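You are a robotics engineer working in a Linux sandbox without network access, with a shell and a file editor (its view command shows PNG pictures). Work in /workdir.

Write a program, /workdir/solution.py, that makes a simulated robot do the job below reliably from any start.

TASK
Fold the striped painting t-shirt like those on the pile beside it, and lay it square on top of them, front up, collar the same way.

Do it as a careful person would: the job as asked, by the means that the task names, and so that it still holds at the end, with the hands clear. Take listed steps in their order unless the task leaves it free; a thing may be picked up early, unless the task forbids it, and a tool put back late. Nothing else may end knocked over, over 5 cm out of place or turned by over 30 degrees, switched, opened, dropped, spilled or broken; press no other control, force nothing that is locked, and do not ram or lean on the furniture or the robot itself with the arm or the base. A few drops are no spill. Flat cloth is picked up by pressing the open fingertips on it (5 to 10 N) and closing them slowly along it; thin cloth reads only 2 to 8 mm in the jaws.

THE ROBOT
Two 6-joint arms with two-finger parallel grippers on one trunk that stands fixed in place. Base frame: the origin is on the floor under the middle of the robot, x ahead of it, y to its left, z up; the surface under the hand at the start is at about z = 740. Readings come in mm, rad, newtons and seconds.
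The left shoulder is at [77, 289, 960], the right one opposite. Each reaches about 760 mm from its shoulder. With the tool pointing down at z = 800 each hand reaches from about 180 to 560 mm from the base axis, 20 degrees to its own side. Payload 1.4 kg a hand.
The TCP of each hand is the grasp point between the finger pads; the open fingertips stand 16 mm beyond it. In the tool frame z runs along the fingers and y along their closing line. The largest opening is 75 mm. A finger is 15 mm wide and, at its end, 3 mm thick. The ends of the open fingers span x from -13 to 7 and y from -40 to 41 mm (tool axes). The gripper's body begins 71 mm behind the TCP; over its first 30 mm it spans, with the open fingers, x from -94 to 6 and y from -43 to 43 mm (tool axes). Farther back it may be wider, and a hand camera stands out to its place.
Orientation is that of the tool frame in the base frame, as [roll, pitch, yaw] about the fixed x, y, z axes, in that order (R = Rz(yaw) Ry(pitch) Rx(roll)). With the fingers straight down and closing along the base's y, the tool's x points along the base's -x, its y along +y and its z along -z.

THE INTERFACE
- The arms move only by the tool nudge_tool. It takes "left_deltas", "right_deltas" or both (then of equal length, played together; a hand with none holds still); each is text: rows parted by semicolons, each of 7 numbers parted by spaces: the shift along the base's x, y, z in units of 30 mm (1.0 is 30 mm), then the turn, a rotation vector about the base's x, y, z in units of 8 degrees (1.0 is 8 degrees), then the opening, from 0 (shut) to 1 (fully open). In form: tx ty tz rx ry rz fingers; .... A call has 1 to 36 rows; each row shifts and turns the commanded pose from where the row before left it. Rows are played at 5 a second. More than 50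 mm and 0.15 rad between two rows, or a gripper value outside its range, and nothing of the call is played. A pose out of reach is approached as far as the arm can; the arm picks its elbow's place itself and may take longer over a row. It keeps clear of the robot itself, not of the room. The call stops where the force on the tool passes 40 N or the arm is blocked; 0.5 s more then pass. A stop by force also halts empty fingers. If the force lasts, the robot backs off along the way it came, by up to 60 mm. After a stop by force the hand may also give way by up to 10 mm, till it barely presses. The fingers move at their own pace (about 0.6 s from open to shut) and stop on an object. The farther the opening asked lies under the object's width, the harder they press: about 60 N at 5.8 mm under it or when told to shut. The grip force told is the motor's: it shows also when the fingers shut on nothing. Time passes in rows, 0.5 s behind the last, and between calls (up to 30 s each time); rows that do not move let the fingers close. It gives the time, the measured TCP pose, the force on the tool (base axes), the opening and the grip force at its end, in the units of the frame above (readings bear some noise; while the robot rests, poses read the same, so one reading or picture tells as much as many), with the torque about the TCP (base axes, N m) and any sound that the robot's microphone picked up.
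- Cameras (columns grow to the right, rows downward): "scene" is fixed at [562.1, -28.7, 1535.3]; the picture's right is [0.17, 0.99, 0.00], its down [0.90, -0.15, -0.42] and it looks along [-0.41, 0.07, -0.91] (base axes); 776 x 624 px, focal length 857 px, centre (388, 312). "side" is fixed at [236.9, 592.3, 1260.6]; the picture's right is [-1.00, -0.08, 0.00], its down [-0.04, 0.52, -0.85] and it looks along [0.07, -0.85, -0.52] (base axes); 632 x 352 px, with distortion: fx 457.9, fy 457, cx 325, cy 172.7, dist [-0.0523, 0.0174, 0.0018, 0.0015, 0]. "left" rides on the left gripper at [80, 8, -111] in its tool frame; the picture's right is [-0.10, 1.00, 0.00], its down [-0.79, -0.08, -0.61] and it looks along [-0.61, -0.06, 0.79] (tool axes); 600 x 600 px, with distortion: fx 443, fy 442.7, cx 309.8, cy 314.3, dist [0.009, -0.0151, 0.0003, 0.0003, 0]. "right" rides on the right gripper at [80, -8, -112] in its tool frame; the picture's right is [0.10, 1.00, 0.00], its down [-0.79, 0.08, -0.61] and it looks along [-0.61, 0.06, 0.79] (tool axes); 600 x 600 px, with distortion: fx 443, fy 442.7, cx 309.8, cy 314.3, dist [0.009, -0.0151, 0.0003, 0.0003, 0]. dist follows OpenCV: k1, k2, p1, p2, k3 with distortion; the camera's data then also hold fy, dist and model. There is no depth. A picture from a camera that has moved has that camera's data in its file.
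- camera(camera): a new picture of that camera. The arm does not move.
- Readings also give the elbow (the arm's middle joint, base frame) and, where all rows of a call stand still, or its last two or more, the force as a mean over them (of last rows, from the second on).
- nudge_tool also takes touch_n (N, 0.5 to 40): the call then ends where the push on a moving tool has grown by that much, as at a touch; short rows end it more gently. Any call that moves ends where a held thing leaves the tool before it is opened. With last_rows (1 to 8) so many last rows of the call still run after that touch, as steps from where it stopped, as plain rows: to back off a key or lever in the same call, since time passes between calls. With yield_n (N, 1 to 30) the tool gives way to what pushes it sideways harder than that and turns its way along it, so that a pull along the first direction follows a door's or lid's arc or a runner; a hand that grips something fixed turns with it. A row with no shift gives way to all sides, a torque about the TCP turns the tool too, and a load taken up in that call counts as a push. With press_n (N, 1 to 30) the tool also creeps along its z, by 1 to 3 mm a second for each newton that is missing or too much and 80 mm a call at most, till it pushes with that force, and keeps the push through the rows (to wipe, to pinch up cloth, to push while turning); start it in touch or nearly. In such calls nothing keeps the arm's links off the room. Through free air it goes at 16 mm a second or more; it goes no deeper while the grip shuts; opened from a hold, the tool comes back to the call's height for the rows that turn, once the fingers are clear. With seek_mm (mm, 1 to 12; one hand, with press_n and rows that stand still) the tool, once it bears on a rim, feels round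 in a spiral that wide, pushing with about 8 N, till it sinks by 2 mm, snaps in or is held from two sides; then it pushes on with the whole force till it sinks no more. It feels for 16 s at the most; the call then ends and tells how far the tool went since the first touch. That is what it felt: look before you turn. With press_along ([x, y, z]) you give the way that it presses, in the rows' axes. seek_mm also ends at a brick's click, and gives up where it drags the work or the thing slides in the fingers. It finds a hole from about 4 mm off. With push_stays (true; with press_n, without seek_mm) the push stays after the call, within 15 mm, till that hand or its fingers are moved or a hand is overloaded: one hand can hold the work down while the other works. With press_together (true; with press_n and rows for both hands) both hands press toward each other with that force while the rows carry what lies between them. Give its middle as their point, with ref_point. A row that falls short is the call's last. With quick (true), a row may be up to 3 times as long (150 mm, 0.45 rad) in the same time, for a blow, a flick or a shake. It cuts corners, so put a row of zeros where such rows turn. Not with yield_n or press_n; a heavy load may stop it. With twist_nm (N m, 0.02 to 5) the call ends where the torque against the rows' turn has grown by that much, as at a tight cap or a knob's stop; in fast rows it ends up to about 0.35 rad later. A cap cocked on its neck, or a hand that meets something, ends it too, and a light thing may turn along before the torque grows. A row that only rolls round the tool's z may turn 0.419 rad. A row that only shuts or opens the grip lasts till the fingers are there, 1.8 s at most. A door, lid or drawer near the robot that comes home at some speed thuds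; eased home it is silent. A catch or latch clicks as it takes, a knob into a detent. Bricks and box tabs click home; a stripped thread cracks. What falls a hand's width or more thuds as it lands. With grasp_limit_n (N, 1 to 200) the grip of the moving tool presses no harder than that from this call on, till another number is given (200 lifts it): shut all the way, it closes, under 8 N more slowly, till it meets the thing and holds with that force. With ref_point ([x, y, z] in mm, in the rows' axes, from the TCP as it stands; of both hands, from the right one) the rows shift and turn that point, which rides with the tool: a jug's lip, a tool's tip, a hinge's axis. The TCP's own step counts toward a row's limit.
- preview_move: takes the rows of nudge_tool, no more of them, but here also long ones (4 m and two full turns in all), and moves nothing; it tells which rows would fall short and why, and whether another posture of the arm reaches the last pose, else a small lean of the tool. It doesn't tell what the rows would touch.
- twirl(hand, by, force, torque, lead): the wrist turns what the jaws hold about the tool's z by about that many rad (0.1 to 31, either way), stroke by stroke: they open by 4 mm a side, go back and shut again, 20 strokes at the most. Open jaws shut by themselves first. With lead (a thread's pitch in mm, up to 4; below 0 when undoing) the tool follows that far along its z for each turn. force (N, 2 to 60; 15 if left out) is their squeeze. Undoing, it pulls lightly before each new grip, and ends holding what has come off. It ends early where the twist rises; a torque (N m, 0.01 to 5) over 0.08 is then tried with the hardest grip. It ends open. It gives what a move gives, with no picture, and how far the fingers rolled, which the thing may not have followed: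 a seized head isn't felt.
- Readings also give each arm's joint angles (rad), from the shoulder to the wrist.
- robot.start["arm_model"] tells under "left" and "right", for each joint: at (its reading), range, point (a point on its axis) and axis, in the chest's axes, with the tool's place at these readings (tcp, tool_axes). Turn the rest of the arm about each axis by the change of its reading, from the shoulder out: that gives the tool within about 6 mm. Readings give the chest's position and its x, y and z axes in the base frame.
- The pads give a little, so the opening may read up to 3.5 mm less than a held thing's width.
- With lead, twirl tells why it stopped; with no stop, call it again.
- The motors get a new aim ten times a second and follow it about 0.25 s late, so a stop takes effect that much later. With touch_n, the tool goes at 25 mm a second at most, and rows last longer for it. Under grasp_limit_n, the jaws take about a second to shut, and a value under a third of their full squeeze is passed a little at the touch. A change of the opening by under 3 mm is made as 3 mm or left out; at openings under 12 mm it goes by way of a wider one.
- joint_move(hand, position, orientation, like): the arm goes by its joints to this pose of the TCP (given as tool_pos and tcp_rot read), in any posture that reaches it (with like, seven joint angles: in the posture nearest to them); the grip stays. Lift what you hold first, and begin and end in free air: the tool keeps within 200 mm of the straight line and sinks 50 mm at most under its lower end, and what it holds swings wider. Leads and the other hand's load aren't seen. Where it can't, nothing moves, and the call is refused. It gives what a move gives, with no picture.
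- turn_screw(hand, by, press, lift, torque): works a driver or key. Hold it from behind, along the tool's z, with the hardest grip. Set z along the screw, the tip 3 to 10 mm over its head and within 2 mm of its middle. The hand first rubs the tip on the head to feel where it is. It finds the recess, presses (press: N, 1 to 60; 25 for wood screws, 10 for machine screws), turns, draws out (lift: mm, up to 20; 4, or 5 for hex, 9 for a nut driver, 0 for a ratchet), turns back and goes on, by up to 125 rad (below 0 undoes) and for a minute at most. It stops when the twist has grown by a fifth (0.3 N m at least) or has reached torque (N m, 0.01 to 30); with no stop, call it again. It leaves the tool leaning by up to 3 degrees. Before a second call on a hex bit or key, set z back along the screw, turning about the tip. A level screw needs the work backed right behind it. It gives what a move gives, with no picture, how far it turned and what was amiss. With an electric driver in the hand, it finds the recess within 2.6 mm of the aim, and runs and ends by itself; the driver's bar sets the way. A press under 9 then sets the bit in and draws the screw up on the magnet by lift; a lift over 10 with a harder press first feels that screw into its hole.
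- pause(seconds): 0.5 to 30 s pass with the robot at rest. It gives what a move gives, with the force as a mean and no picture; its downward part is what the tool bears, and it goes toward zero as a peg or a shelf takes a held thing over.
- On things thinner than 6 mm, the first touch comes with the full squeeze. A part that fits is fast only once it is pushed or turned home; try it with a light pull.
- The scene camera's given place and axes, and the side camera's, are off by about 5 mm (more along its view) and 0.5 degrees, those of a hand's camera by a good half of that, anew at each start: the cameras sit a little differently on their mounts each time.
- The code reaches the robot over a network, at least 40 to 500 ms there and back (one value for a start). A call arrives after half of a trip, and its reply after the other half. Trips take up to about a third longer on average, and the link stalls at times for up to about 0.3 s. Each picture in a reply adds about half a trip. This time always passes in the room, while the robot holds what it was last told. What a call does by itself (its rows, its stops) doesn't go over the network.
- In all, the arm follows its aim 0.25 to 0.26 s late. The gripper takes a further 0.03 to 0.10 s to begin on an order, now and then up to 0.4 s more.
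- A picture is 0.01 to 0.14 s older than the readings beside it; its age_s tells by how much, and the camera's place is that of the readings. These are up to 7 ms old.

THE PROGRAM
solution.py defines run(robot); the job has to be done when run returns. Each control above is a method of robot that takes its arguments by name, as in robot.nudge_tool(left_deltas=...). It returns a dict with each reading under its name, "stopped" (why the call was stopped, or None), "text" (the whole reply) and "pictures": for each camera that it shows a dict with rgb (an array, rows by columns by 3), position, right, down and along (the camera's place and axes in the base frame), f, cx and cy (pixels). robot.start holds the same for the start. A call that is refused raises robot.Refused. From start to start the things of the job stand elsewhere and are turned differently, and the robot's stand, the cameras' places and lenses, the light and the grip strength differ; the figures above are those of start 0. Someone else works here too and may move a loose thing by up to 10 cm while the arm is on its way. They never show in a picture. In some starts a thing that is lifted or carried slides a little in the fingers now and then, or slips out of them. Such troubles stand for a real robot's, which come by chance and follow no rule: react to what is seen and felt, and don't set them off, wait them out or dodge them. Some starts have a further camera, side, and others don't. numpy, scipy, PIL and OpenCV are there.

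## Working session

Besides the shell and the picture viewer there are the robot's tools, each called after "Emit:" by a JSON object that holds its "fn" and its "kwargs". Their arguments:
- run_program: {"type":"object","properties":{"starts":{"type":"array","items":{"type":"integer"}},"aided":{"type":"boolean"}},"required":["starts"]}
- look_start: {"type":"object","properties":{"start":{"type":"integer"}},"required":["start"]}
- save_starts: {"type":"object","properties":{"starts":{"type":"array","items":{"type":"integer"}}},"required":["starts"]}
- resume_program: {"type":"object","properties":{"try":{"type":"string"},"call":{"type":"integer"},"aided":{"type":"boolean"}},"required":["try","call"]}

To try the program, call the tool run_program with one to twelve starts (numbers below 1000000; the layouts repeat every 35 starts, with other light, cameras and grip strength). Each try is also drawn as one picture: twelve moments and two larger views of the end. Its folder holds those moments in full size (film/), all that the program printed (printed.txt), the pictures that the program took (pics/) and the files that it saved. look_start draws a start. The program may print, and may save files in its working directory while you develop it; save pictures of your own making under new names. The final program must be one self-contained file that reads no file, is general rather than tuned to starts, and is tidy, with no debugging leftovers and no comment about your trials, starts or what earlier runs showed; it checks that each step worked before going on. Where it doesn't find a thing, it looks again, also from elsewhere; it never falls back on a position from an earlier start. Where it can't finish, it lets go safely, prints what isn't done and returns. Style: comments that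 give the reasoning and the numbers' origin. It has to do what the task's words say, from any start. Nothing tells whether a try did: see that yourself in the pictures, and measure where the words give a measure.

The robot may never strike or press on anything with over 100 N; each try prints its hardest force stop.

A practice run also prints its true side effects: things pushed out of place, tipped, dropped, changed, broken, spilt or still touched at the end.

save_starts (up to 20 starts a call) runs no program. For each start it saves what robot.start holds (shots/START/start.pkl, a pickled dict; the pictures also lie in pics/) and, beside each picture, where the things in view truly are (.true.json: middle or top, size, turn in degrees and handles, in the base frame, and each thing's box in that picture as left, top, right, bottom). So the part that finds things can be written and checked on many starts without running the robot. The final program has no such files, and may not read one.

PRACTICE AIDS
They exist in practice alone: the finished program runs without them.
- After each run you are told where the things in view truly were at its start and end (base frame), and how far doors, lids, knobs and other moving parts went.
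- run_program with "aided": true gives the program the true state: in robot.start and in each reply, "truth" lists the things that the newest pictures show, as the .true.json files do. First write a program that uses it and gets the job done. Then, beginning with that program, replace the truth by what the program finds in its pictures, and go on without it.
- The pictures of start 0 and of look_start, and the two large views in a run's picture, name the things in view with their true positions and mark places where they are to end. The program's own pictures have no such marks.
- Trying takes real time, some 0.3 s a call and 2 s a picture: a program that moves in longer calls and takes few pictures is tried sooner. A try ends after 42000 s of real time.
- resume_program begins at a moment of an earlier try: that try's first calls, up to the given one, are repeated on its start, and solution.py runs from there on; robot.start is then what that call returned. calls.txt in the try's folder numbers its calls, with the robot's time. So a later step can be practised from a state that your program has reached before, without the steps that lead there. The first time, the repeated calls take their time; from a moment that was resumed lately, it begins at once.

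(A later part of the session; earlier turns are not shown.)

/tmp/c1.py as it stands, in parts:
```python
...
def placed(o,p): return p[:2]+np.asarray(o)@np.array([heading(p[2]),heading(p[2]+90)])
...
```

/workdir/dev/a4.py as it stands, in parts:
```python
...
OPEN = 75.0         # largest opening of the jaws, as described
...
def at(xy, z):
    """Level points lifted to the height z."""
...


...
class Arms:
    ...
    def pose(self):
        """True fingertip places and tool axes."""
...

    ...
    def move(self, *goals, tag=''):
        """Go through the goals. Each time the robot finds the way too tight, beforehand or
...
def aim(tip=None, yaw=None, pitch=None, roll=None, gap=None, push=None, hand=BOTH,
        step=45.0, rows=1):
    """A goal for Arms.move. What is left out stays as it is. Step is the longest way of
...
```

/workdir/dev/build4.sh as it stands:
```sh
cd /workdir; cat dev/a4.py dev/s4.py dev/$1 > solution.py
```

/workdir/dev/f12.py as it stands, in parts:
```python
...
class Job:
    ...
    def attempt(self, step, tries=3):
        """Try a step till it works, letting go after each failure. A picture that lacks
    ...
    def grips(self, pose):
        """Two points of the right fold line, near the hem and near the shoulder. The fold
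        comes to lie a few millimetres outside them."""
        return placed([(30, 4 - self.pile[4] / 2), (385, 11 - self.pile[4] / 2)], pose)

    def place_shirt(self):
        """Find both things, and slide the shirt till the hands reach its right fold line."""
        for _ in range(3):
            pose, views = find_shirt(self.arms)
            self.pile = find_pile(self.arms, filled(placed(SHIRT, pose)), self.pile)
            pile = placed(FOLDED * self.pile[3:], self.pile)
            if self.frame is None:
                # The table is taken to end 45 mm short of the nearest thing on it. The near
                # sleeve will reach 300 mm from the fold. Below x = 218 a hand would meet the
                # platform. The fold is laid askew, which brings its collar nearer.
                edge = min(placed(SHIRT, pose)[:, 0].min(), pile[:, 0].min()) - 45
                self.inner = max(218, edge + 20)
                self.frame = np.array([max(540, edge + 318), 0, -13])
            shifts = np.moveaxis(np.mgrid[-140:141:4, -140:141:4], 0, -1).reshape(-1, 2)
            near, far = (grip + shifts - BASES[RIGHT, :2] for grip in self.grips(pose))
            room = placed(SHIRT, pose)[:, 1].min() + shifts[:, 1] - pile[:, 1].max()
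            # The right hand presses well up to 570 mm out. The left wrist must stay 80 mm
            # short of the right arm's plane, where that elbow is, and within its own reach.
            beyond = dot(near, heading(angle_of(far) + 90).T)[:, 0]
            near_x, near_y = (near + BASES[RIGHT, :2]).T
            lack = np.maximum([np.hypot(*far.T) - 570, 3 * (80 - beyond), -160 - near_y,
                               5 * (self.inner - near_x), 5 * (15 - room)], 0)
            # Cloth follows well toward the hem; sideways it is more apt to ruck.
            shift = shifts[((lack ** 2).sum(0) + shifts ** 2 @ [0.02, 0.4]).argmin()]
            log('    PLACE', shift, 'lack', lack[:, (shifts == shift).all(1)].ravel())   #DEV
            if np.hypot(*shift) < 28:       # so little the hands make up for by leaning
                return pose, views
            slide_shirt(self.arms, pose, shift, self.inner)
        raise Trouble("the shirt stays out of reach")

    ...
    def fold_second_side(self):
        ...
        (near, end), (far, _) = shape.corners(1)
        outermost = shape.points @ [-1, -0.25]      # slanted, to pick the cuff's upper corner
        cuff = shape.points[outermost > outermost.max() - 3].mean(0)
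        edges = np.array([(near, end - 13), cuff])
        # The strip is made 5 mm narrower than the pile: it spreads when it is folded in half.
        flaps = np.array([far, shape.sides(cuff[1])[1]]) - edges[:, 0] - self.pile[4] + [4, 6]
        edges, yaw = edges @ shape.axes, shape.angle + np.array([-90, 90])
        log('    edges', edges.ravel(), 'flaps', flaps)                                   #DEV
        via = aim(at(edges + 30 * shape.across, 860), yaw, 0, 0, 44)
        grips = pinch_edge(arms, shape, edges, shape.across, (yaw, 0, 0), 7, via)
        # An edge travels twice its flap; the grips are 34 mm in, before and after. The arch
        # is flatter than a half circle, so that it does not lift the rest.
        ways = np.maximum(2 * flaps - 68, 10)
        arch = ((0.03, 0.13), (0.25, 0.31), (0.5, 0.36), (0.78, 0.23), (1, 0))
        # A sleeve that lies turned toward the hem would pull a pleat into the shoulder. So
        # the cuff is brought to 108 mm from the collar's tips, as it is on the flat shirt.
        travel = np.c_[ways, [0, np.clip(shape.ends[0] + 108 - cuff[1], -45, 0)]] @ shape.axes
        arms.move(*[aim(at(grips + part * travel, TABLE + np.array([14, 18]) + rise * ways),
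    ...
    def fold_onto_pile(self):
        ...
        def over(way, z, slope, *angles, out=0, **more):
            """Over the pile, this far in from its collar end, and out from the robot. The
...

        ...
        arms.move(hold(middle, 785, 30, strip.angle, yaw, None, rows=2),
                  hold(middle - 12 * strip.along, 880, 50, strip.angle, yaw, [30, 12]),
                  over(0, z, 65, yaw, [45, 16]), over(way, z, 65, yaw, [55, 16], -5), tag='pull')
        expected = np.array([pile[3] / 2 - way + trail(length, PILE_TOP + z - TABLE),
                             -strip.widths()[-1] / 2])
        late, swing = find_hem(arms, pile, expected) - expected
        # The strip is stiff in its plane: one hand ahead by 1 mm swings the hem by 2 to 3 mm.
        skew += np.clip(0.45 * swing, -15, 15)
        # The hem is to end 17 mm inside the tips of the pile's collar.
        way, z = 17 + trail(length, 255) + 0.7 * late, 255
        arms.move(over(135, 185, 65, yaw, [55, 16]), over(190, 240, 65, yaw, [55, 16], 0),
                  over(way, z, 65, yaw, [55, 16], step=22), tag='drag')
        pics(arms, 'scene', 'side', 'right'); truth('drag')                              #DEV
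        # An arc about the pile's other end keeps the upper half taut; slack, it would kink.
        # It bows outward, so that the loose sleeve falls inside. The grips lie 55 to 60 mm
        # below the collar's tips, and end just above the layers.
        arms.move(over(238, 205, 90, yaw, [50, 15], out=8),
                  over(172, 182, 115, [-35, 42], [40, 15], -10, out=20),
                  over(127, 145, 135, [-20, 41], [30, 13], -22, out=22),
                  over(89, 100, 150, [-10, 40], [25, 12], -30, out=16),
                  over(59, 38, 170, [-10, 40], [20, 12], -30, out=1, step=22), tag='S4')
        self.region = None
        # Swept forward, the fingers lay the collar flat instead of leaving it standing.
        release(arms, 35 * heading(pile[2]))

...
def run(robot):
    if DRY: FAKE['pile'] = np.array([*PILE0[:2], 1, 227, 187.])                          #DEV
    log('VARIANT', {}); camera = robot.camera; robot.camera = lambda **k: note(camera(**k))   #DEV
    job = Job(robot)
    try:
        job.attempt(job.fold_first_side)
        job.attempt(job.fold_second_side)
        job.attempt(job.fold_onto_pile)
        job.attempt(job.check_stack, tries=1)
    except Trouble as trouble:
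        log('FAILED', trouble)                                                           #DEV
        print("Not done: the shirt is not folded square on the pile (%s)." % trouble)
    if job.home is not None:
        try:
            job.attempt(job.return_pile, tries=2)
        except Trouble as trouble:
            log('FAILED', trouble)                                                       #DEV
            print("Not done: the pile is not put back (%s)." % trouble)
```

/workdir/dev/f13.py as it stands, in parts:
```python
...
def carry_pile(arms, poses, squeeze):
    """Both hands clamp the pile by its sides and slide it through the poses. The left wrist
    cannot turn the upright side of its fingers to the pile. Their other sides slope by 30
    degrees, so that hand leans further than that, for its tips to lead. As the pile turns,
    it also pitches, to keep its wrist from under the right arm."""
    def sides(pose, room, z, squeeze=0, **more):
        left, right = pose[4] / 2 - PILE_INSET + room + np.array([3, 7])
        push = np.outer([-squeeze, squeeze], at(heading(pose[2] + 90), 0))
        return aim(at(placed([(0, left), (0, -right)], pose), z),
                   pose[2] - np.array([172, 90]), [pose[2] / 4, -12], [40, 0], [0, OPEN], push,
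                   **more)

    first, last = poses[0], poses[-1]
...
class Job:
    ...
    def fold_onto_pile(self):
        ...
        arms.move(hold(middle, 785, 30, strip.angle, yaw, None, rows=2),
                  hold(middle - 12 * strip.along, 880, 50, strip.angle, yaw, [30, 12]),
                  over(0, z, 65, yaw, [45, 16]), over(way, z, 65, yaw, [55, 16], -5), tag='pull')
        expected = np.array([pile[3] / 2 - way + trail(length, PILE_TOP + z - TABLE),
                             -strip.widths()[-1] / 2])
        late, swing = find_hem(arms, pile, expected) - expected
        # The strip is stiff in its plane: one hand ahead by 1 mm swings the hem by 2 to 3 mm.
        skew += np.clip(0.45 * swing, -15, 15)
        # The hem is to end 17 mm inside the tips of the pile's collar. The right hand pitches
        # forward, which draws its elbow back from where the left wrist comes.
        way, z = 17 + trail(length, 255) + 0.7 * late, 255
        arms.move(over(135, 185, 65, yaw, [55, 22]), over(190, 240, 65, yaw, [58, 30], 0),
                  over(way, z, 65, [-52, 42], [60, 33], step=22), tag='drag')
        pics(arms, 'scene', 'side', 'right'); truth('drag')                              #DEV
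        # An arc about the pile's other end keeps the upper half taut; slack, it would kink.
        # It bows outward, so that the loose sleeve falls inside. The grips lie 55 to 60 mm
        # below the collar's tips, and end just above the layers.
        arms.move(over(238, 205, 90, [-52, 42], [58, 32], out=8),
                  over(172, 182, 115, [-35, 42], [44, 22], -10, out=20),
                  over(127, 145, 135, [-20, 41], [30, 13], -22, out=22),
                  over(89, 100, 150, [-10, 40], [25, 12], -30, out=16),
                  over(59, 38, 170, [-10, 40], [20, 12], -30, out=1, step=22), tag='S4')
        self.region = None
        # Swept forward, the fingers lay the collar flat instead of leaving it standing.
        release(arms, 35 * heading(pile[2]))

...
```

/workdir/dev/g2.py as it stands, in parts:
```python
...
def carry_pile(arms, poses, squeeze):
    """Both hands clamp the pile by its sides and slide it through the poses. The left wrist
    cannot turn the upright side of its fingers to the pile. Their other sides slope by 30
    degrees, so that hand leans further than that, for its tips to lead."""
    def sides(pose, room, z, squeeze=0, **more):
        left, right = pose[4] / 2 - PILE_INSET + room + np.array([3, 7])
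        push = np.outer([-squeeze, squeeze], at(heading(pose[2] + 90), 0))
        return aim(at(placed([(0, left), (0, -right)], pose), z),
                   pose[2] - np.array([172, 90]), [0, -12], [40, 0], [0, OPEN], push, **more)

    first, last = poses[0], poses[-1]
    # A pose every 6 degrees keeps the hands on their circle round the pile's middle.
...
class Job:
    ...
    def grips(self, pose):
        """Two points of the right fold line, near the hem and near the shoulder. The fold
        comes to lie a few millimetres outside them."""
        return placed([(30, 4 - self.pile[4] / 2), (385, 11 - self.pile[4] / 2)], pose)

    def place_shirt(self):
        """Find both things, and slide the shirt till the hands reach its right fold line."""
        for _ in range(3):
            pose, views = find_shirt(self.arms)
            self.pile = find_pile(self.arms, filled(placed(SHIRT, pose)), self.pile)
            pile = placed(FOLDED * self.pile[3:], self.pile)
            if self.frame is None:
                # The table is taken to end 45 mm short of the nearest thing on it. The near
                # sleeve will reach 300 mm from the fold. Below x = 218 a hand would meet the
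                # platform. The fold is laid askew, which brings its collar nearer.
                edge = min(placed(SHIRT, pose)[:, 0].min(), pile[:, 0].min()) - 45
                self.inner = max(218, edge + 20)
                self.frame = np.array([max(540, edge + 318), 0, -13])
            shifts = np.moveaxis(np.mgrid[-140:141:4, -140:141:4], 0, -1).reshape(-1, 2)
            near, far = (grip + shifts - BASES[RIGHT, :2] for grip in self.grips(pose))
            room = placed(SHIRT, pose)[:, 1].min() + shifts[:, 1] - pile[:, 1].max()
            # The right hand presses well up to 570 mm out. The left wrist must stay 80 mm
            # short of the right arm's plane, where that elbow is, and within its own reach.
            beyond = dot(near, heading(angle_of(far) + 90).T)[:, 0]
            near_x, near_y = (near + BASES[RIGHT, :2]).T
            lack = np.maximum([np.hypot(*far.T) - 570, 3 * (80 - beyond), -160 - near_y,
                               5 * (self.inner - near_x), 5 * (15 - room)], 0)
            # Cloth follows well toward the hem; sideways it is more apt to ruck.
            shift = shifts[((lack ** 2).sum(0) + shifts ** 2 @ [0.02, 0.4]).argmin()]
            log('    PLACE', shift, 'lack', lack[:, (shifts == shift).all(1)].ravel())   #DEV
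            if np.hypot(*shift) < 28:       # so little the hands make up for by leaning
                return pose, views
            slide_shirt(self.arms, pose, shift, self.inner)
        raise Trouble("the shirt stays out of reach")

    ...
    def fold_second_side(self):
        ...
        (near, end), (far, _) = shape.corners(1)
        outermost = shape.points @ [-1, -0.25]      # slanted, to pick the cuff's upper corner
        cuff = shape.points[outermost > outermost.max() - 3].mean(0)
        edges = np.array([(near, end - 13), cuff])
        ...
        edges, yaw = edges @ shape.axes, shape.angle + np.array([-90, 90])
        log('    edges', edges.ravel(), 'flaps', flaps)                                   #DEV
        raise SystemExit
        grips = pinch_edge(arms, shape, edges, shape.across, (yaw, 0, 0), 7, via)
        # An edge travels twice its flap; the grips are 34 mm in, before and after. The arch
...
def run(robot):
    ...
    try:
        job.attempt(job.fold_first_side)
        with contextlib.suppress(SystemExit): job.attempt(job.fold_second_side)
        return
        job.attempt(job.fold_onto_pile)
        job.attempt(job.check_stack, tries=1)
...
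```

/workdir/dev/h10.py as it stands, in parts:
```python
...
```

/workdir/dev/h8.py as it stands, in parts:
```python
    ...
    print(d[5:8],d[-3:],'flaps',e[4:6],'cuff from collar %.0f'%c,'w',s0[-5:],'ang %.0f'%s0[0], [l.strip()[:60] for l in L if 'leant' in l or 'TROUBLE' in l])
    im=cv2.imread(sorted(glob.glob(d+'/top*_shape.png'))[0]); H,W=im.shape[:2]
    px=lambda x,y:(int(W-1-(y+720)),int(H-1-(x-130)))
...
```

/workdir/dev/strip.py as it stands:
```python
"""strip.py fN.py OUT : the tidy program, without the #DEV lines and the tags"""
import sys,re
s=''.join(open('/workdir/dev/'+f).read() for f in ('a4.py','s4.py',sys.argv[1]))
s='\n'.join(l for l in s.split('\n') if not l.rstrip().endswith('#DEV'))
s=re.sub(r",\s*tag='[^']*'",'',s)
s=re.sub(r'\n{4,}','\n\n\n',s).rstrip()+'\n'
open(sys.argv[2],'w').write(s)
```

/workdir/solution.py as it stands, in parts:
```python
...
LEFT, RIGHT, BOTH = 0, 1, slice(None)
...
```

View /tmp/a.png

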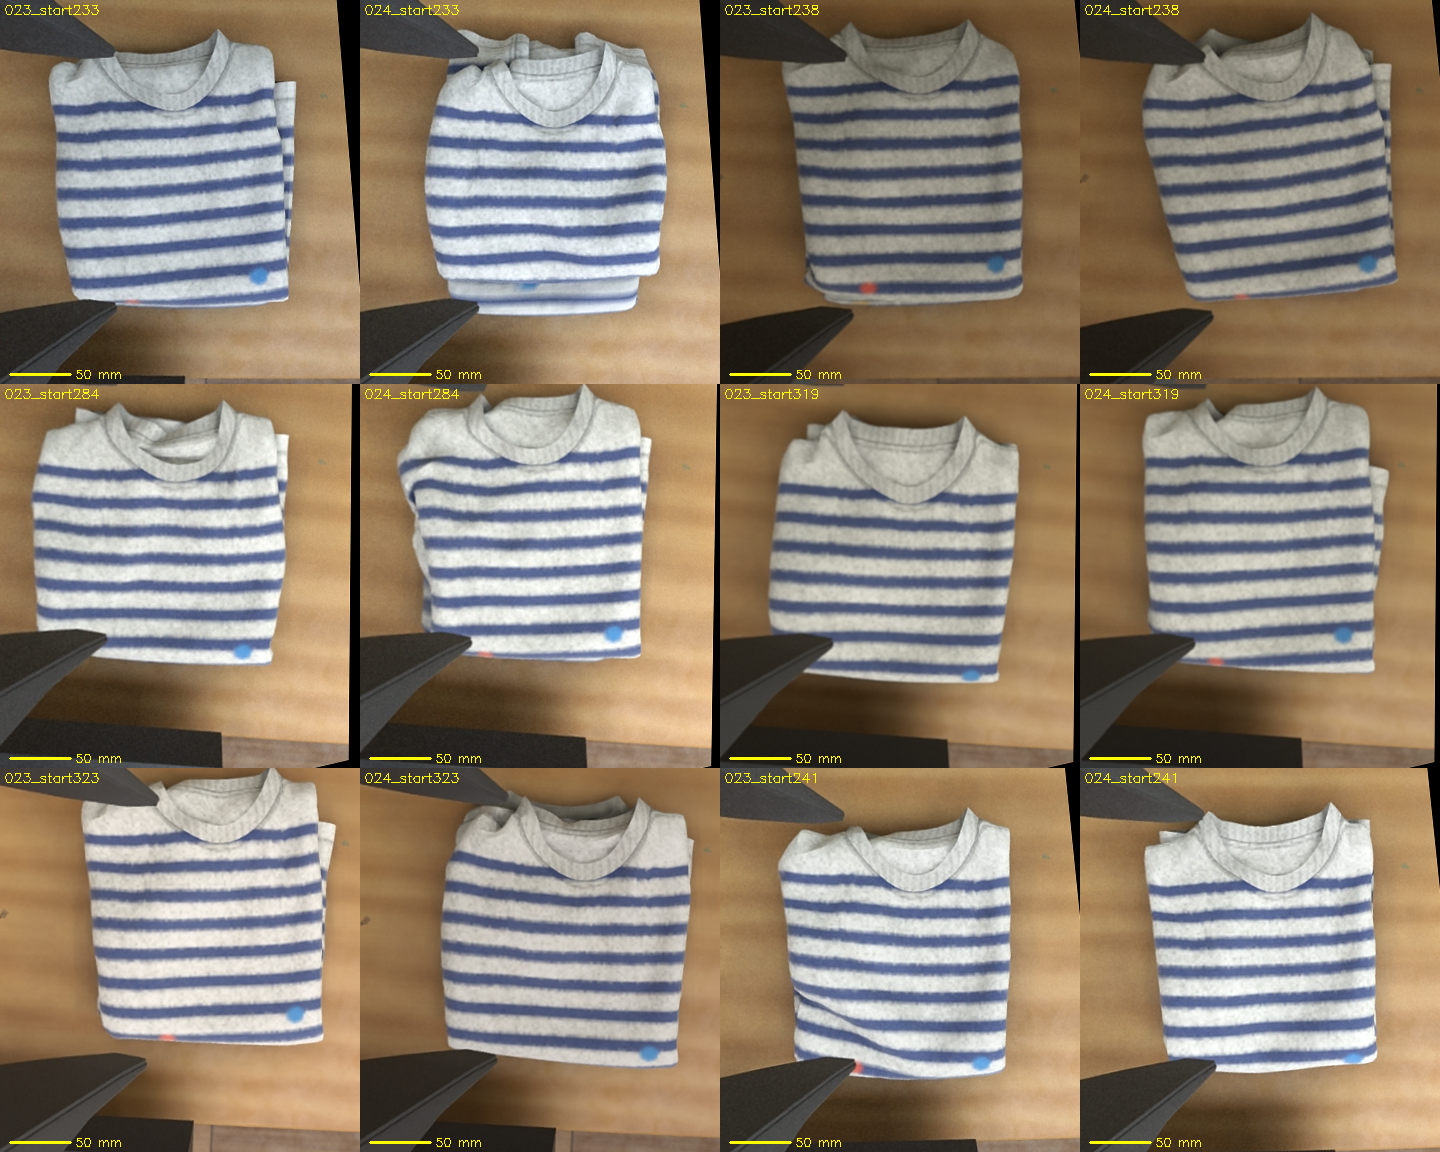

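```bash
cd /workdir; cp dev/a4.py dev/a4_024.py; cp dev/a4_023.py dev/a4.py
python3 - <<'E'
s=open('dev/f12.py').read()
def rep(a,b):
    global s
    assert s.count(a)==1,a
    s=s.replace(a,b)
rep("""        # The hem is to end 17 mm inside the tips of the pile's collar.
""","""        # The hem is to end 17 mm inside the tips of the pile's collar. The right hand pitches
        # forward, which draws its elbow back from where the left wrist comes.
""")
rep("""        arms.move(over(135, 185, 65, yaw, [55, 16]), over(190, 240, 65, yaw, [55, 16], 0),
                  over(way, z, 65, yaw, [55, 16], step=22), tag='drag')""","""        arms.move(over(135, 185, 65, yaw, [55, 22]), over(190, 240, 65, yaw, [58, 30], 0),
                  over(way, z, 65, [-52, 42], [60, 33], step=22), tag='drag')""")
rep("""        arms.move(over(238, 205, 90, yaw, [50, 15], out=8),
                  over(172, 182, 115, [-35, 42], [40, 15], -10, out=20),""","""        arms.move(over(238, 205, 90, [-52, 42], [58, 32], out=8),
                  over(172, 182, 115, [-35, 42], [44, 22], -10, out=20),""")
open('dev/f14.py','w').write(s)
rep("[(30, 4 - self.pile[4] / 2), (385, 11 - self.pile[4] / 2)]","[(42, 4 - self.pile[4] / 2), (397, 11 - self.pile[4] / 2)]")
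rep("        via = aim(at(edges + 30 * shape.across, 860), yaw, 0, 0, 44)\n","        raise SystemExit\n")
rep("        job.attempt(job.fold_second_side)\n","        with contextlib.suppress(SystemExit): job.attempt(job.fold_second_side)\n        return\n")
rep("self.frame = np.array([max(540, edge + 318), 0, -13])","self.frame = np.array([max(537, edge + 315), -12, -13])")
open('dev/g3.py','w').write(s)
E
bash dev/build4.sh g3.py; python3 dev/dry3.py 4,7,28,22,1,5,15 '!!|FAILED|TROUBLE|PLACE|R1 slack' 2>/dev/null | cut -c1-170
```

```text
4 time 70 cpu 2.4
    PLACE [-80 -32] lack [26.7  0.   0.   7.   0. ]
    PLACE [  0 -20] lack [16.5  0.   0.   7.   0. ]
.. R1 slack/stand/table/gap [ 7. 39. 73. 17.] spare 0 of 42 end [ 617.  336.  762. -105.   -5.    6.  537.  -12.  762.  -77.   -4.    6.]
7 time 69 cpu 2.3
    PLACE [-60 -36] lack [24.5  0.   0.   0.   0. ]
    PLACE [  0 -20] lack [14.2  0.   0.   0.   0. ]
.. R1 slack/stand/table/gap [ 7. 38. 73. 15.] spare 0 of 42 end [ 617.  336.  762. -104.   -4.    7.  537.  -12.  762.  -77.   -4.    6.]
28 time 46 cpu 1.5
    PLACE [-8  0] lack [0. 0. 0. 0. 0.]
.. R1 slack/stand/table/gap [ 7. 40. 77. 26.] spare 0 of 42 end [ 617.  336.  762. -104.   -4.    7.  537.  -12.  762.  -77.   -4.    6.]
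22 time 46 cpu 1.5
    PLACE [0 0] lack [0. 0. 0. 0. 0.]
.. R1 slack/stand/table/gap [ 7. 42. 73. 32.] spare 0 of 42 end [ 617.  336.  762. -105.   -4.    6.  537.  -12.  762.  -77.   -4.    6.]
1 time 46 cpu 1.5
    PLACE [0 0] lack [0. 0. 0. 0. 0.]
.. R1 slack/stand/table/gap [ 7. 41. 71. 25.] spare 0 of 43 end [ 617.  336.  762. -104.   -4.    6.  537.  -12.  762.  -77.   -4.    6.]
5 time 70 cpu 2.3
    PLACE [-100   28] lack [26.5 17.6  0.   9.7  0. ]
    PLACE [0 4] lack [28.9 12.   0.   9.7  0. ]
.. R1 slack/stand/table/gap [ 7. 26. 71. 14.] spare 0 of 43 end [ 617.  336.  762. -103.   -3.    7.  537.  -12.  762.  -76.   -4.    6.]
15 time 72 cpu 2.4
    PLACE [-104   40] lack [17.6 20.4  0.   4.4  0. ]
    PLACE [0 8] lack [22.2  8.8  0.   4.4  0. ]
.. R1 slack/stand/table/gap [ 7. 30. 63. 15.] spare 0 of 44 end [ 617.  336.  762. -103.   -3.    7.  537.  -12.  762.  -77.   -4.    6.]
```

Emit:
{"fn": "run_program", "kwargs": {"starts": [284,287,238,302,281,209,233,280], "aided": true}}

```text
start 284: the program ran to its end; ended at 75 s after 46 calls; force stops 0; side effects: none; picture: runs/027_start284/film.png
truly, at the start (base frame, mm): striped t-shirt middle [473.0, 106.0, 742.0], its own corners (two of the hem, then the upper outer ends) [[222.0, 242.0, 742.0], [265.0, -89.0, 742.0], [619.0, -130.0, 743.0], [555.0, 371.0, 743.0]], the middle of its top edge [674.0, 132.0, 742.0], 100% lying open; folded striped t-shirt middle [330.0, -375.0, 771.0], turned -89.0 degrees; folded striped t-shirt middle [340.0, -371.0, 750.0], turned -91.0 degrees
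truly, at the end (base frame, mm): striped t-shirt middle [479.0, 170.0, 745.0], its own corners (two of the hem, then the upper outer ends) [[403.0, 420.0, 742.0], [556.0, 364.0, 752.0], [412.0, 78.0, 748.0], [252.0, 107.0, 743.0]], the middle of its top edge [468.0, -33.0, 742.0], 75% lying open; folded striped t-shirt middle [330.0, -375.0, 771.0], turned -89.0 degrees; brush crock middle [745.0, 590.0, 840.0], turned 77.0 degrees; folded striped t-shirt middle [340.0, -371.0, 750.0], turned -91.0 degrees

start 287: the program ran to its end; ended at 82 s after 47 calls; force stops 0; side effects: none; picture: runs/027_start287/film.png
truly, at the start (base frame, mm): striped t-shirt middle [446.0, 98.0, 742.0], its own corners (two of the hem, then the upper outer ends) [[186.0, 215.0, 742.0], [252.0, -111.0, 742.0], [609.0, -126.0, 743.0], [508.0, 368.0, 743.0]], the middle of its top edge [645.0, 139.0, 742.0], 100% lying open; folded striped t-shirt middle [330.0, -375.0, 771.0], turned -89.0 degrees; folded striped t-shirt middle [340.0, -371.0, 750.0], turned -91.0 degrees
truly, at the end (base frame, mm): striped t-shirt middle [472.0, 173.0, 745.0], its own corners (two of the hem, then the upper outer ends) [[406.0, 425.0, 742.0], [571.0, 365.0, 756.0], [411.0, 79.0, 748.0], [252.0, 128.0, 741.0]], the middle of its top edge [453.0, -25.0, 742.0], 76% lying open; folded striped t-shirt middle [330.0, -375.0, 771.0], turned -89.0 degrees; folded striped t-shirt middle [340.0, -371.0, 750.0], turned -91.0 degrees

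start 238: the program ran to its end; ended at 49 s after 30 calls; force stops 0; side effects: none; picture: runs/027_start238/film.png
truly, at the start (base frame, mm): striped t-shirt middle [422.0, 12.0, 742.0], its own corners (two of the hem, then the upper outer ends) [[188.0, 175.0, 742.0], [193.0, -158.0, 742.0], [541.0, -238.0, 743.0], [533.0, 266.0, 743.0]], the middle of its top edge [625.0, 16.0, 742.0], 100% lying open
truly, at the end (base frame, mm): striped t-shirt middle [476.0, 171.0, 745.0], its own corners (two of the hem, then the upper outer ends) [[409.0, 423.0, 742.0], [560.0, 372.0, 752.0], [408.0, 71.0, 749.0], [251.0, 114.0, 743.0]], the middle of its top edge [462.0, -29.0, 742.0], 76% lying open

start 302: the program ran to its end; ended at 59 s after 28 calls; force stops 0; side effects: none; picture: runs/027_start302/film.png
truly, at the start (base frame, mm): striped t-shirt middle [418.0, 42.0, 742.0], its own corners (two of the hem, then the upper outer ends) [[203.0, 229.0, 742.0], [172.0, -102.0, 742.0], [509.0, -220.0, 743.0], [556.0, 282.0, 743.0]], the middle of its top edge [620.0, 23.0, 742.0], 100% lying open; folded striped t-shirt middle [330.0, -425.0, 771.0], turned -89.0 degrees; folded striped t-shirt middle [340.0, -421.0, 750.0], turned -91.0 degrees
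truly, at the end (base frame, mm): striped t-shirt middle [475.0, 174.0, 745.0], its own corners (two of the hem, then the upper outer ends) [[416.0, 431.0, 742.0], [547.0, 374.0, 746.0], [409.0, 58.0, 746.0], [248.0, 127.0, 741.0]], the middle of its top edge [455.0, -26.0, 742.0], 74% lying open; folded striped t-shirt middle [330.0, -425.0, 771.0], turned -89.0 degrees; folded striped t-shirt middle [340.0, -421.0, 750.0], turned -91.0 degrees

start 281: the program ran to its end; ended at 54 s after 30 calls; force stops 0; side effects: none; picture: runs/027_start281/film.png
truly, at the start (base frame, mm): striped t-shirt middle [411.0, -8.0, 742.0], its own corners (two of the hem, then the upper outer ends) [[177.0, 155.0, 742.0], [183.0, -178.0, 742.0], [530.0, -258.0, 743.0], [522.0, 246.0, 743.0]], the middle of its top edge [614.0, -4.0, 742.0], 100% lying open; folded striped t-shirt middle [330.0, -425.0, 771.0], turned -89.0 degrees; folded striped t-shirt middle [340.0, -421.0, 750.0], turned -91.0 degrees
truly, at the end (base frame, mm): striped t-shirt middle [481.0, 178.0, 745.0], its own corners (two of the hem, then the upper outer ends) [[425.0, 434.0, 742.0], [544.0, 363.0, 753.0], [411.0, 70.0, 746.0], [253.0, 129.0, 741.0]], the middle of its top edge [461.0, -20.0, 742.0], 74% lying open; brush crock middle [745.0, 540.0, 840.0], turned 77.0 degrees; folded striped t-shirt middle [330.0, -425.0, 771.0], turned -89.0 degrees; folded striped t-shirt middle [340.0, -421.0, 750.0], turned -91.0 degrees

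start 209: the program ran to its end; ended at 82 s after 46 calls; force stops 0; side effects: none; picture: runs/027_start209/film.png
truly, at the start (base frame, mm): striped t-shirt middle [451.0, 79.0, 742.0], its own corners (two of the hem, then the upper outer ends) [[191.0, 198.0, 742.0], [256.0, -129.0, 742.0], [613.0, -146.0, 743.0], [514.0, 349.0, 743.0]], the middle of its top edge [650.0, 119.0, 742.0], 100% lying open; folded striped t-shirt middle [330.0, -375.0, 771.0], turned -89.0 degrees; folded striped t-shirt middle [340.0, -371.0, 750.0], turned -91.0 degrees
truly, at the end (base frame, mm): striped t-shirt middle [480.0, 167.0, 745.0], its own corners (two of the hem, then the upper outer ends) [[414.0, 419.0, 743.0], [571.0, 368.0, 749.0], [409.0, 72.0, 746.0], [265.0, 120.0, 741.0]], the middle of its top edge [465.0, -33.0, 742.0], 74% lying open; folded striped t-shirt middle [330.0, -375.0, 771.0], turned -89.0 degrees; folded striped t-shirt middle [340.0, -371.0, 750.0], turned -91.0 degrees

start 233: the program ran to its end; ended at 58 s after 30 calls; force stops 0; side effects: none; picture: runs/027_start233/film.png
truly, at the start (base frame, mm): striped t-shirt middle [402.0, 40.0, 742.0], its own corners (two of the hem, then the upper outer ends) [[165.0, 199.0, 742.0], [176.0, -133.0, 742.0], [525.0, -208.0, 743.0], [509.0, 296.0, 743.0]], the middle of its top edge [605.0, 47.0, 742.0], 100% lying open; folded striped t-shirt middle [330.0, -425.0, 771.0], turned -89.0 degrees; folded striped t-shirt middle [340.0, -421.0, 750.0], turned -91.0 degrees
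truly, at the end (base frame, mm): striped t-shirt middle [479.0, 172.0, 745.0], its own corners (two of the hem, then the upper outer ends) [[402.0, 422.0, 742.0], [563.0, 371.0, 756.0], [413.0, 77.0, 748.0], [254.0, 105.0, 746.0]], the middle of its top edge [471.0, -30.0, 742.0], 76% lying open; folded striped t-shirt middle [330.0, -425.0, 771.0], turned -89.0 degrees; folded striped t-shirt middle [340.0, -421.0, 750.0], turned -91.0 degrees

start 280: the program ran to its end; ended at 73 s after 46 calls; force stops 0; side effects: none; picture: runs/027_start280/film.png
truly, at the start (base frame, mm): striped t-shirt middle [445.0, 49.0, 742.0], its own corners (two of the hem, then the upper outer ends) [[195.0, 185.0, 742.0], [236.0, -145.0, 742.0], [590.0, -187.0, 743.0], [528.0, 314.0, 743.0]], the middle of its top edge [646.0, 74.0, 742.0], 100% lying open; folded striped t-shirt middle [330.0, -425.0, 771.0], turned -89.0 degrees; folded striped t-shirt middle [340.0, -421.0, 750.0], turned -91.0 degrees
truly, at the end (base frame, mm): striped t-shirt middle [477.0, 171.0, 744.0], its own corners (two of the hem, then the upper outer ends) [[404.0, 422.0, 742.0], [562.0, 370.0, 749.0], [407.0, 76.0, 747.0], [256.0, 112.0, 741.0]], the middle of its top edge [467.0, -31.0, 742.0], 75% lying open; brush crock middle [745.0, 540.0, 840.0], turned 77.0 degrees; folded striped t-shirt middle [330.0, -425.0, 771.0], turned -89.0 degrees; folded striped t-shirt middle [340.0, -421.0, 750.0], turned -91.0 degrees
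```

```bash
cd /workdir; python3 dev/h8.py 'runs/027_*'
```

```text
027 209 flaps [68.3, 139.4] cuff from collar 127 w [245.9, 324.0, 234.8, 252.7, 253.2] ang -14 []
027 233 flaps [70.0, 148.0] cuff from collar 111 w [263.3, 318.9, 235.9, 249.2, 245.6] ang -12 []
027 238 flaps [66.4, 145.8] cuff from collar 116 w [258.2, 324.9, 249.1, 251.1, 241.2] ang -13 []
027 280 flaps [69.8, 144.2] cuff from collar 115 w [256.4, 319.3, 226.1, 250.8, 249.1] ang -13 []
027 281 flaps [49.9, 149.7] cuff from collar 122 w [246.3, 327.1, 244.7, 240.8, 225.6] ang -13 []
027 284 flaps [62.0, 150.1] cuff from collar 110 w [266.5, 323.5, 236.6, 248.2, 241.4] ang -12 []
027 287 flaps [76.5, 150.7] cuff from collar 125 w [259.0, 335.2, 257.1, 261.0, 255.1] ang -14 []
027 302 flaps [56.3, 146.1] cuff from collar 126 w [245.3, 325.8, 243.4, 241.5, 233.6] ang -12 []
```

View /tmp/b.png

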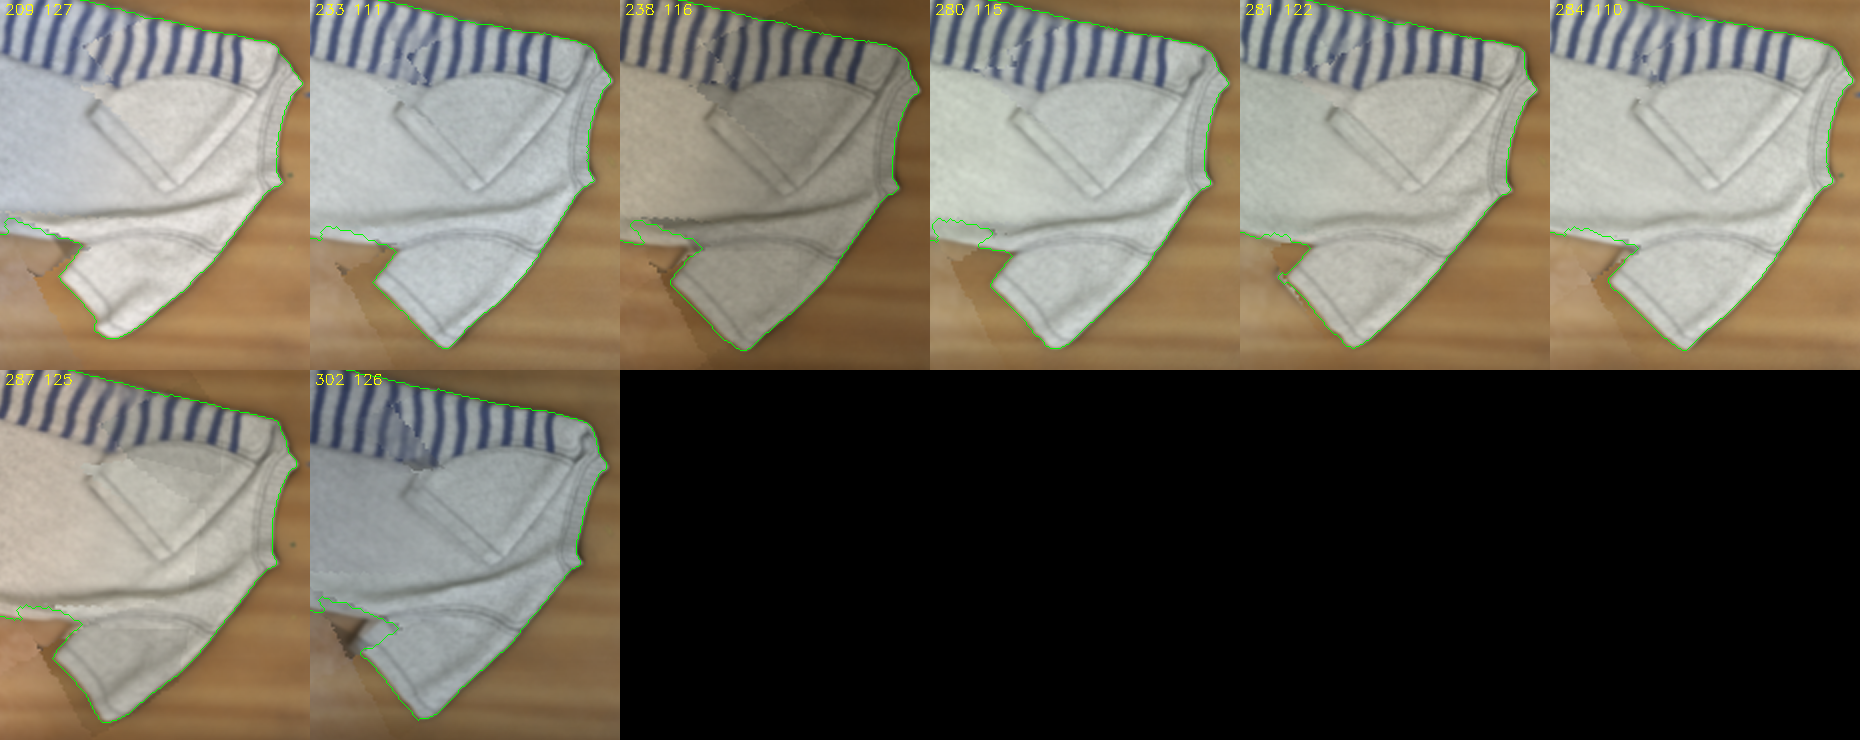

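```bash
cd /workdir; cat > dev/h11.py <<'E'
import glob,sys,cv2,numpy as np
ims=[]; n=int(sys.argv[1])
for d in sum([sorted(glob.glob(p)) for p in sys.argv[2:]],[]):
    im=cv2.imread(sorted(glob.glob(d+'/top*_shape.png'))[n]); H,W=im.shape[:2]
    px=lambda x,y:(int(W-1-(y+720)),int(H-1-(x-130)))
    p=px(660,460); t=im[p[1]:p[1]+(430 if n==0 else 340),p[0]:p[0]+530].copy(); cv2.putText(t,d[5:8]+' '+d[-3:],(4,14),0,0.5,(0,255,255),1); ims.append(cv2.resize(t,None,fx=.8,fy=.8,interpolation=cv2.INTER_AREA))
while len(ims)%4: ims.append(0*ims[0])
cv2.imwrite('/tmp/b.png',np.vstack([np.hstack(ims[i:i+4]) for i in range(0,len(ims),4)]))
E
python3 dev/h11.py 0 'runs/027_*' runs/025_start281 runs/025_start302 runs/025_start287 runs/025_start280
```

```text
(no output)
```

View /tmp/b.png

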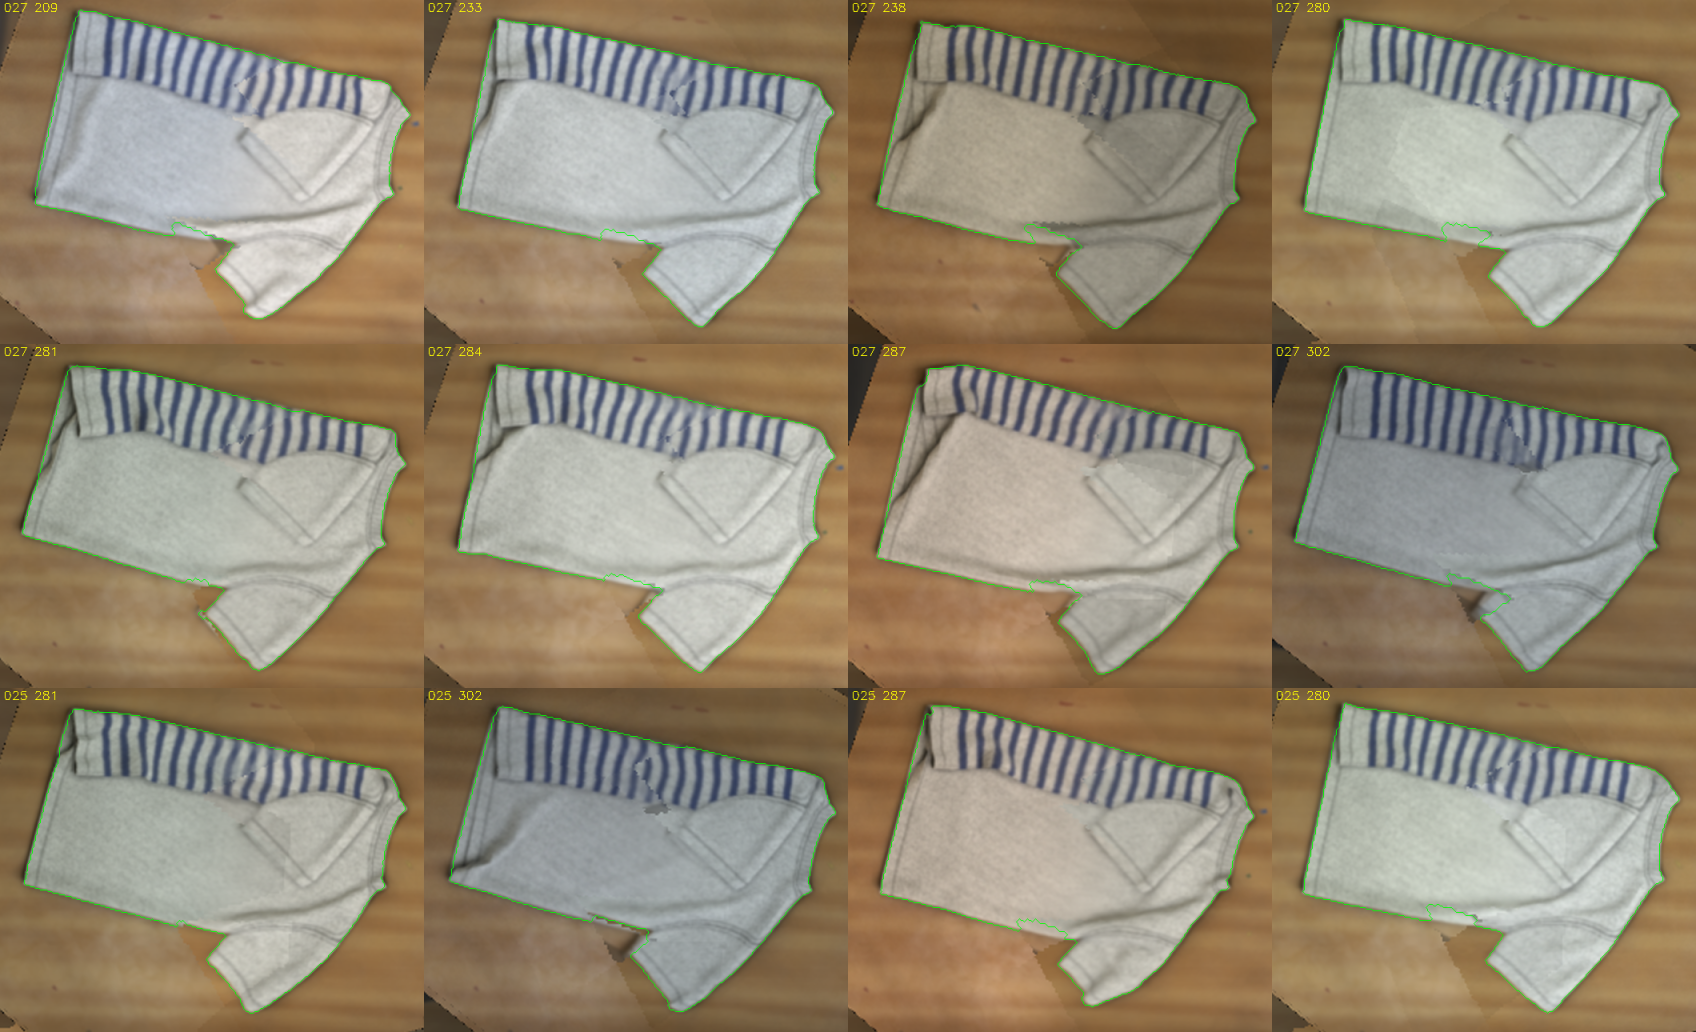

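```bash
cd /workdir; python3 - <<'E'
s=open('dev/f14.py').read()
def rep(a,b):
    global s
    assert s.count(a)==1,a
    s=s.replace(a,b)
rep('''        """Two points of the right fold line, near the hem and near the shoulder. The fold
        comes to lie a few millimetres outside them."""
        return placed([(30, 4 - self.pile[4] / 2), (385, 11 - self.pile[4] / 2)], pose)''',
'''        """Two points of the right fold line, each 33 mm from its end: cloth that hangs farther
        beyond a grip curls under. The fold comes to lie a few millimetres outside them."""
        return placed([(33, 4 - self.pile[4] / 2), (398, 11 - self.pile[4] / 2)], pose)''')
rep("self.frame = np.array([max(540, edge + 318), 0, -13])","self.frame = np.array([max(537, edge + 315), -12, -13])")
rep("np.hypot(*far.T) - 570","np.hypot(*far.T) - 578")
rep("presses well up to 570 mm out","presses well up to 578 mm out")
rep("""                   pose[2] - np.array([172, 90]), [0, -12], [40, 0], [0, OPEN], push, **more)""",
"""                   pose[2] - np.array([172, 90]), [0, -12], [40 + pose[2] / 30, 0], [0, OPEN],
                   push, **more)""")
rep('''    degrees, so that hand leans further than that, for its tips to lead."""''','''    degrees, so that hand leans further than that, for its tips to lead. As the pile turns,
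    it leans a little more, which keeps its wrist off the right arm."""''')
open('dev/f14.py','w').write(s)
E
bash dev/build4.sh f14.py; time python3 dev/dry3.py $(seq -s, 0 34) '!!|FAILED|TROUBLE|PLACE|    pinch \[2[0-9][0-9]\.' 2>/dev/null | cut -c1-150 | awk '/time/{printf "\n%s ",$1; next} {gsub(/ +/," "); printf "%s |",$0}' | cut -c1-260
```

```text
0  PLACE [-40 -12] lack [11.2 0. 0. 0. 0. ] | PLACE [ 0 -8] lack [7.4 0. 0. 0. 0. ] | pinch [219.4 -76.7 580.7 -24.3] [ -3.5 -21.3 -0.1 17.6 28.3 0. ] |
1  PLACE [4 0] lack [0. 0. 0. 0. 0.] |
2  PLACE [0 0] lack [0. 0. 0. 0. 0.] |
3  PLACE [-60 12] lack [0. 2.6 0. 0. 0. ] | PLACE [-4 0] lack [0. 0.2 0. 0. 0. ] |
4  PLACE [-72 -32] lack [26.5 0. 0. 11.6 0. ] | PLACE [ 4 -24] lack [17.9 0. 0. 0. 0. ] | pinch [215.7 -40. 576.8 13.6] [ -3.5 -21.5 -0.1 18.7 30.2 0.1] |
5  PLACE [-92 28] lack [25.9 19.7 0. 11. 0. ] | PLACE [0 4] lack [28.3 13.9 0. 11. 0. ] | pinch [215.8 -95.6 548.1 55.7] [ 16.2 -23.2 -0.1 36.5 31.5 0.3] |
6  PLACE [-28 -12] lack [12.1 0. 0. 6.8 0. ] | PLACE [ 0 -8] lack [8.4 0. 0. 6.8 0. ] | pinch [216.6 -35.6 581.5 -24. ] [-11.4 -20.8 -0. 11.1 27.8 0. ] |
7  PLACE [-52 -32] lack [26.4 0. 0. 3.8 0. ] | PLACE [ 0 -20] lack [16.1 0. 0. 3.8 0. ] | pinch [217.2 -61.1 573.5 18.8] [ 2.4 -21.6 -0.1 23.9 30.4 0.2] |
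8  PLACE [-44 -12] lack [12.6 0. 0. 0.1 0. ] | PLACE [ 0 -8] lack [8.9 0. 0. 0.1 0. ] | pinch [218. -43.8 582.5 -24.7] [-10.4 -20.7 -0. 12.2 27.8 0. ] |
9  PLACE [-64 -44] lack [47.1 0. 0. 18.2 0. ] | PLACE [ 0 -4] lack [45.5 0. 0. 18.2 11.6] | pinch [262.7 -34. 627.7 -38.3] [-13.9 -5.7 -0. 9.8 35.6 0.1] |
10  PLACE [-60 -4] lack [6.2 0. 0. 0. 0. ] | PLACE [-4 0] lack [2.5 0. 0. 4.9 0. ] |
11  PLACE [-56 -20] lack [14.8 0. 0. 9.1 0. ] | PLACE [ 4 -12] lack [12.7 0. 0. 0. 0. ] | pinch [216.2 -40.3 580.4 -16.1] [ -9.4 -21.2 -0. 13.1 28.3 0. ] |
12  PLACE [-36 -16] lack [16.1 0. 0. 0. 0. ] | PLACE [ 0 -12] lack [10.5 0. 0. 0. 0. ] | pinch [218.8 16.9 582.3 -16.9] [-18.6 -18.3 -0. 4.4 29.8 0.1] |
13  PLACE [-80 -4] lack [2.7 0. 0. 0. 0. ] | PLACE [0 0] lack [2.7 0. 0. 0. 0. ] |
14  PLACE [-56 -4] lack [6.2 0. 0. 0. 0. ] | PLACE [ 0 -4] lack [4.4 0. 0. 0. 0. ] | pinch [220.5 12.9 582. -37.7] [-21.3 -17.6 -0. 1.5 27.4 0.1] |
15  PLACE [-96 44] lack [19.5 16.2 0. 6.3 0. ] | PLACE [0 4] lack [21.7 10.3 0. 6.3 0. ] |
16  PLACE [0 0] lack [0. 0. 0. 0. 0.] | pinch [230.1 -45.3 591.2 -99.2] [-21.9 -15.7 -0. 0.7 22.2 0. ] |
17  PLACE [-52 -44] lack [33.8 0. 0. 0. 0. ] | PLACE [ 0 -28] lack [18.7 0. 0. 0. 0. ] | PLACE [ 0 -16] lack [10.5 0. 0. 0. 0. ] | pinch [218.1 -91. 568.1 12.9] [ 4.5 -22.3 -0. 25.8 29.9 0. ] |
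18  PLACE [0 0] lack [0. 0. 0. 0. 0.] |
19  PLACE [-16 0] lack [0. 0. 0. 0. 0.] |
20  PLACE [-76 -12] lack [7.5 0. 0. 6.2 0. ] | PLACE [ 0 -4] lack [5.5 0. 0. 6.2 0. ] |
21  PLACE [ 0 -16] lack [11.5 0. 0. 4.1 0. ] | pinch [217.2 -33.3 581.4 -9.1] [ -9.4 -20.7 -0. 13.1 29.4 0. ] |
22  PLACE [8 0] lack [0. 0. 0. 0. 0.] | pinch [211.9 -29.2 575.9 -56.7] [-17.6 -21.9 -0. 5. 23.1 0. ] |
23  PLACE [12 -4] lack [5.7 0. 0. 0. 0. ] | pinch [206.4 -55.4 571. -36.6] [-10.1 -24.9 -0. 12.1 23.4 0. ] |
24  PLACE [-76 0] lack [5.7 3.1 0. 0. 0. ] | PLACE [0 0] lack [5.7 3.1 0. 0. 0. ] |
25  PLACE [-12 -16] lack [15.8 0. 0. 0. 0. ] | pinch [231.8 68.8 591.2 4.2] [-23.5 -12.5 -0. 1.6 34.9 0.1] |
26  PLACE [ 16 -20] lack [14.8 0. 0. 0. 0. ] | pinch [203.4 -4.6 568.5 -3.9] [-13.1 -24.2 -0. 10.6 27.6 0.1] |
27  PLACE [-40 0] lack [0. 0. 0. 0. 0.] | PLACE [0 0] lack [0. 0. 0. 0. 0.] | pinch [224. -78.8 589. -69.7] [-10.4 -19.5 -0.1 10.8 26.2 0.1] |
28  PLACE [0 0] lack [0.3 0. 0. 0. 0. ] | pinch [224.8 -80.5 589.7 -68. ] [ -9.8 -19.3 -0.1 11.4 26.6 0.1] |
29  PLACE [-72 -16] lack [10.3 0. 0. 1.4 0. ] | PLACE [ 0 -8] lack [6.3 0. 0. 1.4 0. ] |
30  PLACE [-4 0] lack [0. 0. 0. 0. 0.] |
31  PLACE [ 0 -28] lack [21.5 0. 0. 1. 0. ] | PLACE [ 0 -16] lack [13.8 0. 0. 1. 0. ] | pinch [217.8 -14.9 582.8 -6.6] [-12. -19.9 -0. 10.8 30.3 0. ] |!! hover slack/stand/table/gap [ 2. 49. 65. 12.] spare 0 of 15 end [220. -19. 782. -12. -20. 0. 581. -8. 781.
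32  PLACE [0 0] lack [0. 0. 0. 0. 0.] |
33  PLACE [-48 0] lack [1.4 0. 0. 0. 0. ] | PLACE [-4 0] lack [0. 0. 0. 0. 0.] | pinch [234.3 -57.7 598.3 -85.7] [-17.3 -15. -0. 5. 24.9 0. ] |
34  PLACE [-56 -24] lack [20.6 0. 0. 3.7 0. ] | PLACE [ 0 -16] lack [12.6 0. 0. 3.7 0. ] | pinch [217.3 -70.9 573.9 6.9] [ 1.3 -22.2 -0.1 22.4 29. 0.1] |
real	4m1.043s
user	3m58.450s
sys	0m2.822s
```

```bash
cd /workdir
python3 dev/strip.py f14.py /tmp/f14_tidy.py; wc /tmp/f14_tidy.py; grep -c DEV solution.py
```

```text
 1195  8687 63427 /tmp/f14_tidy.py
79
```

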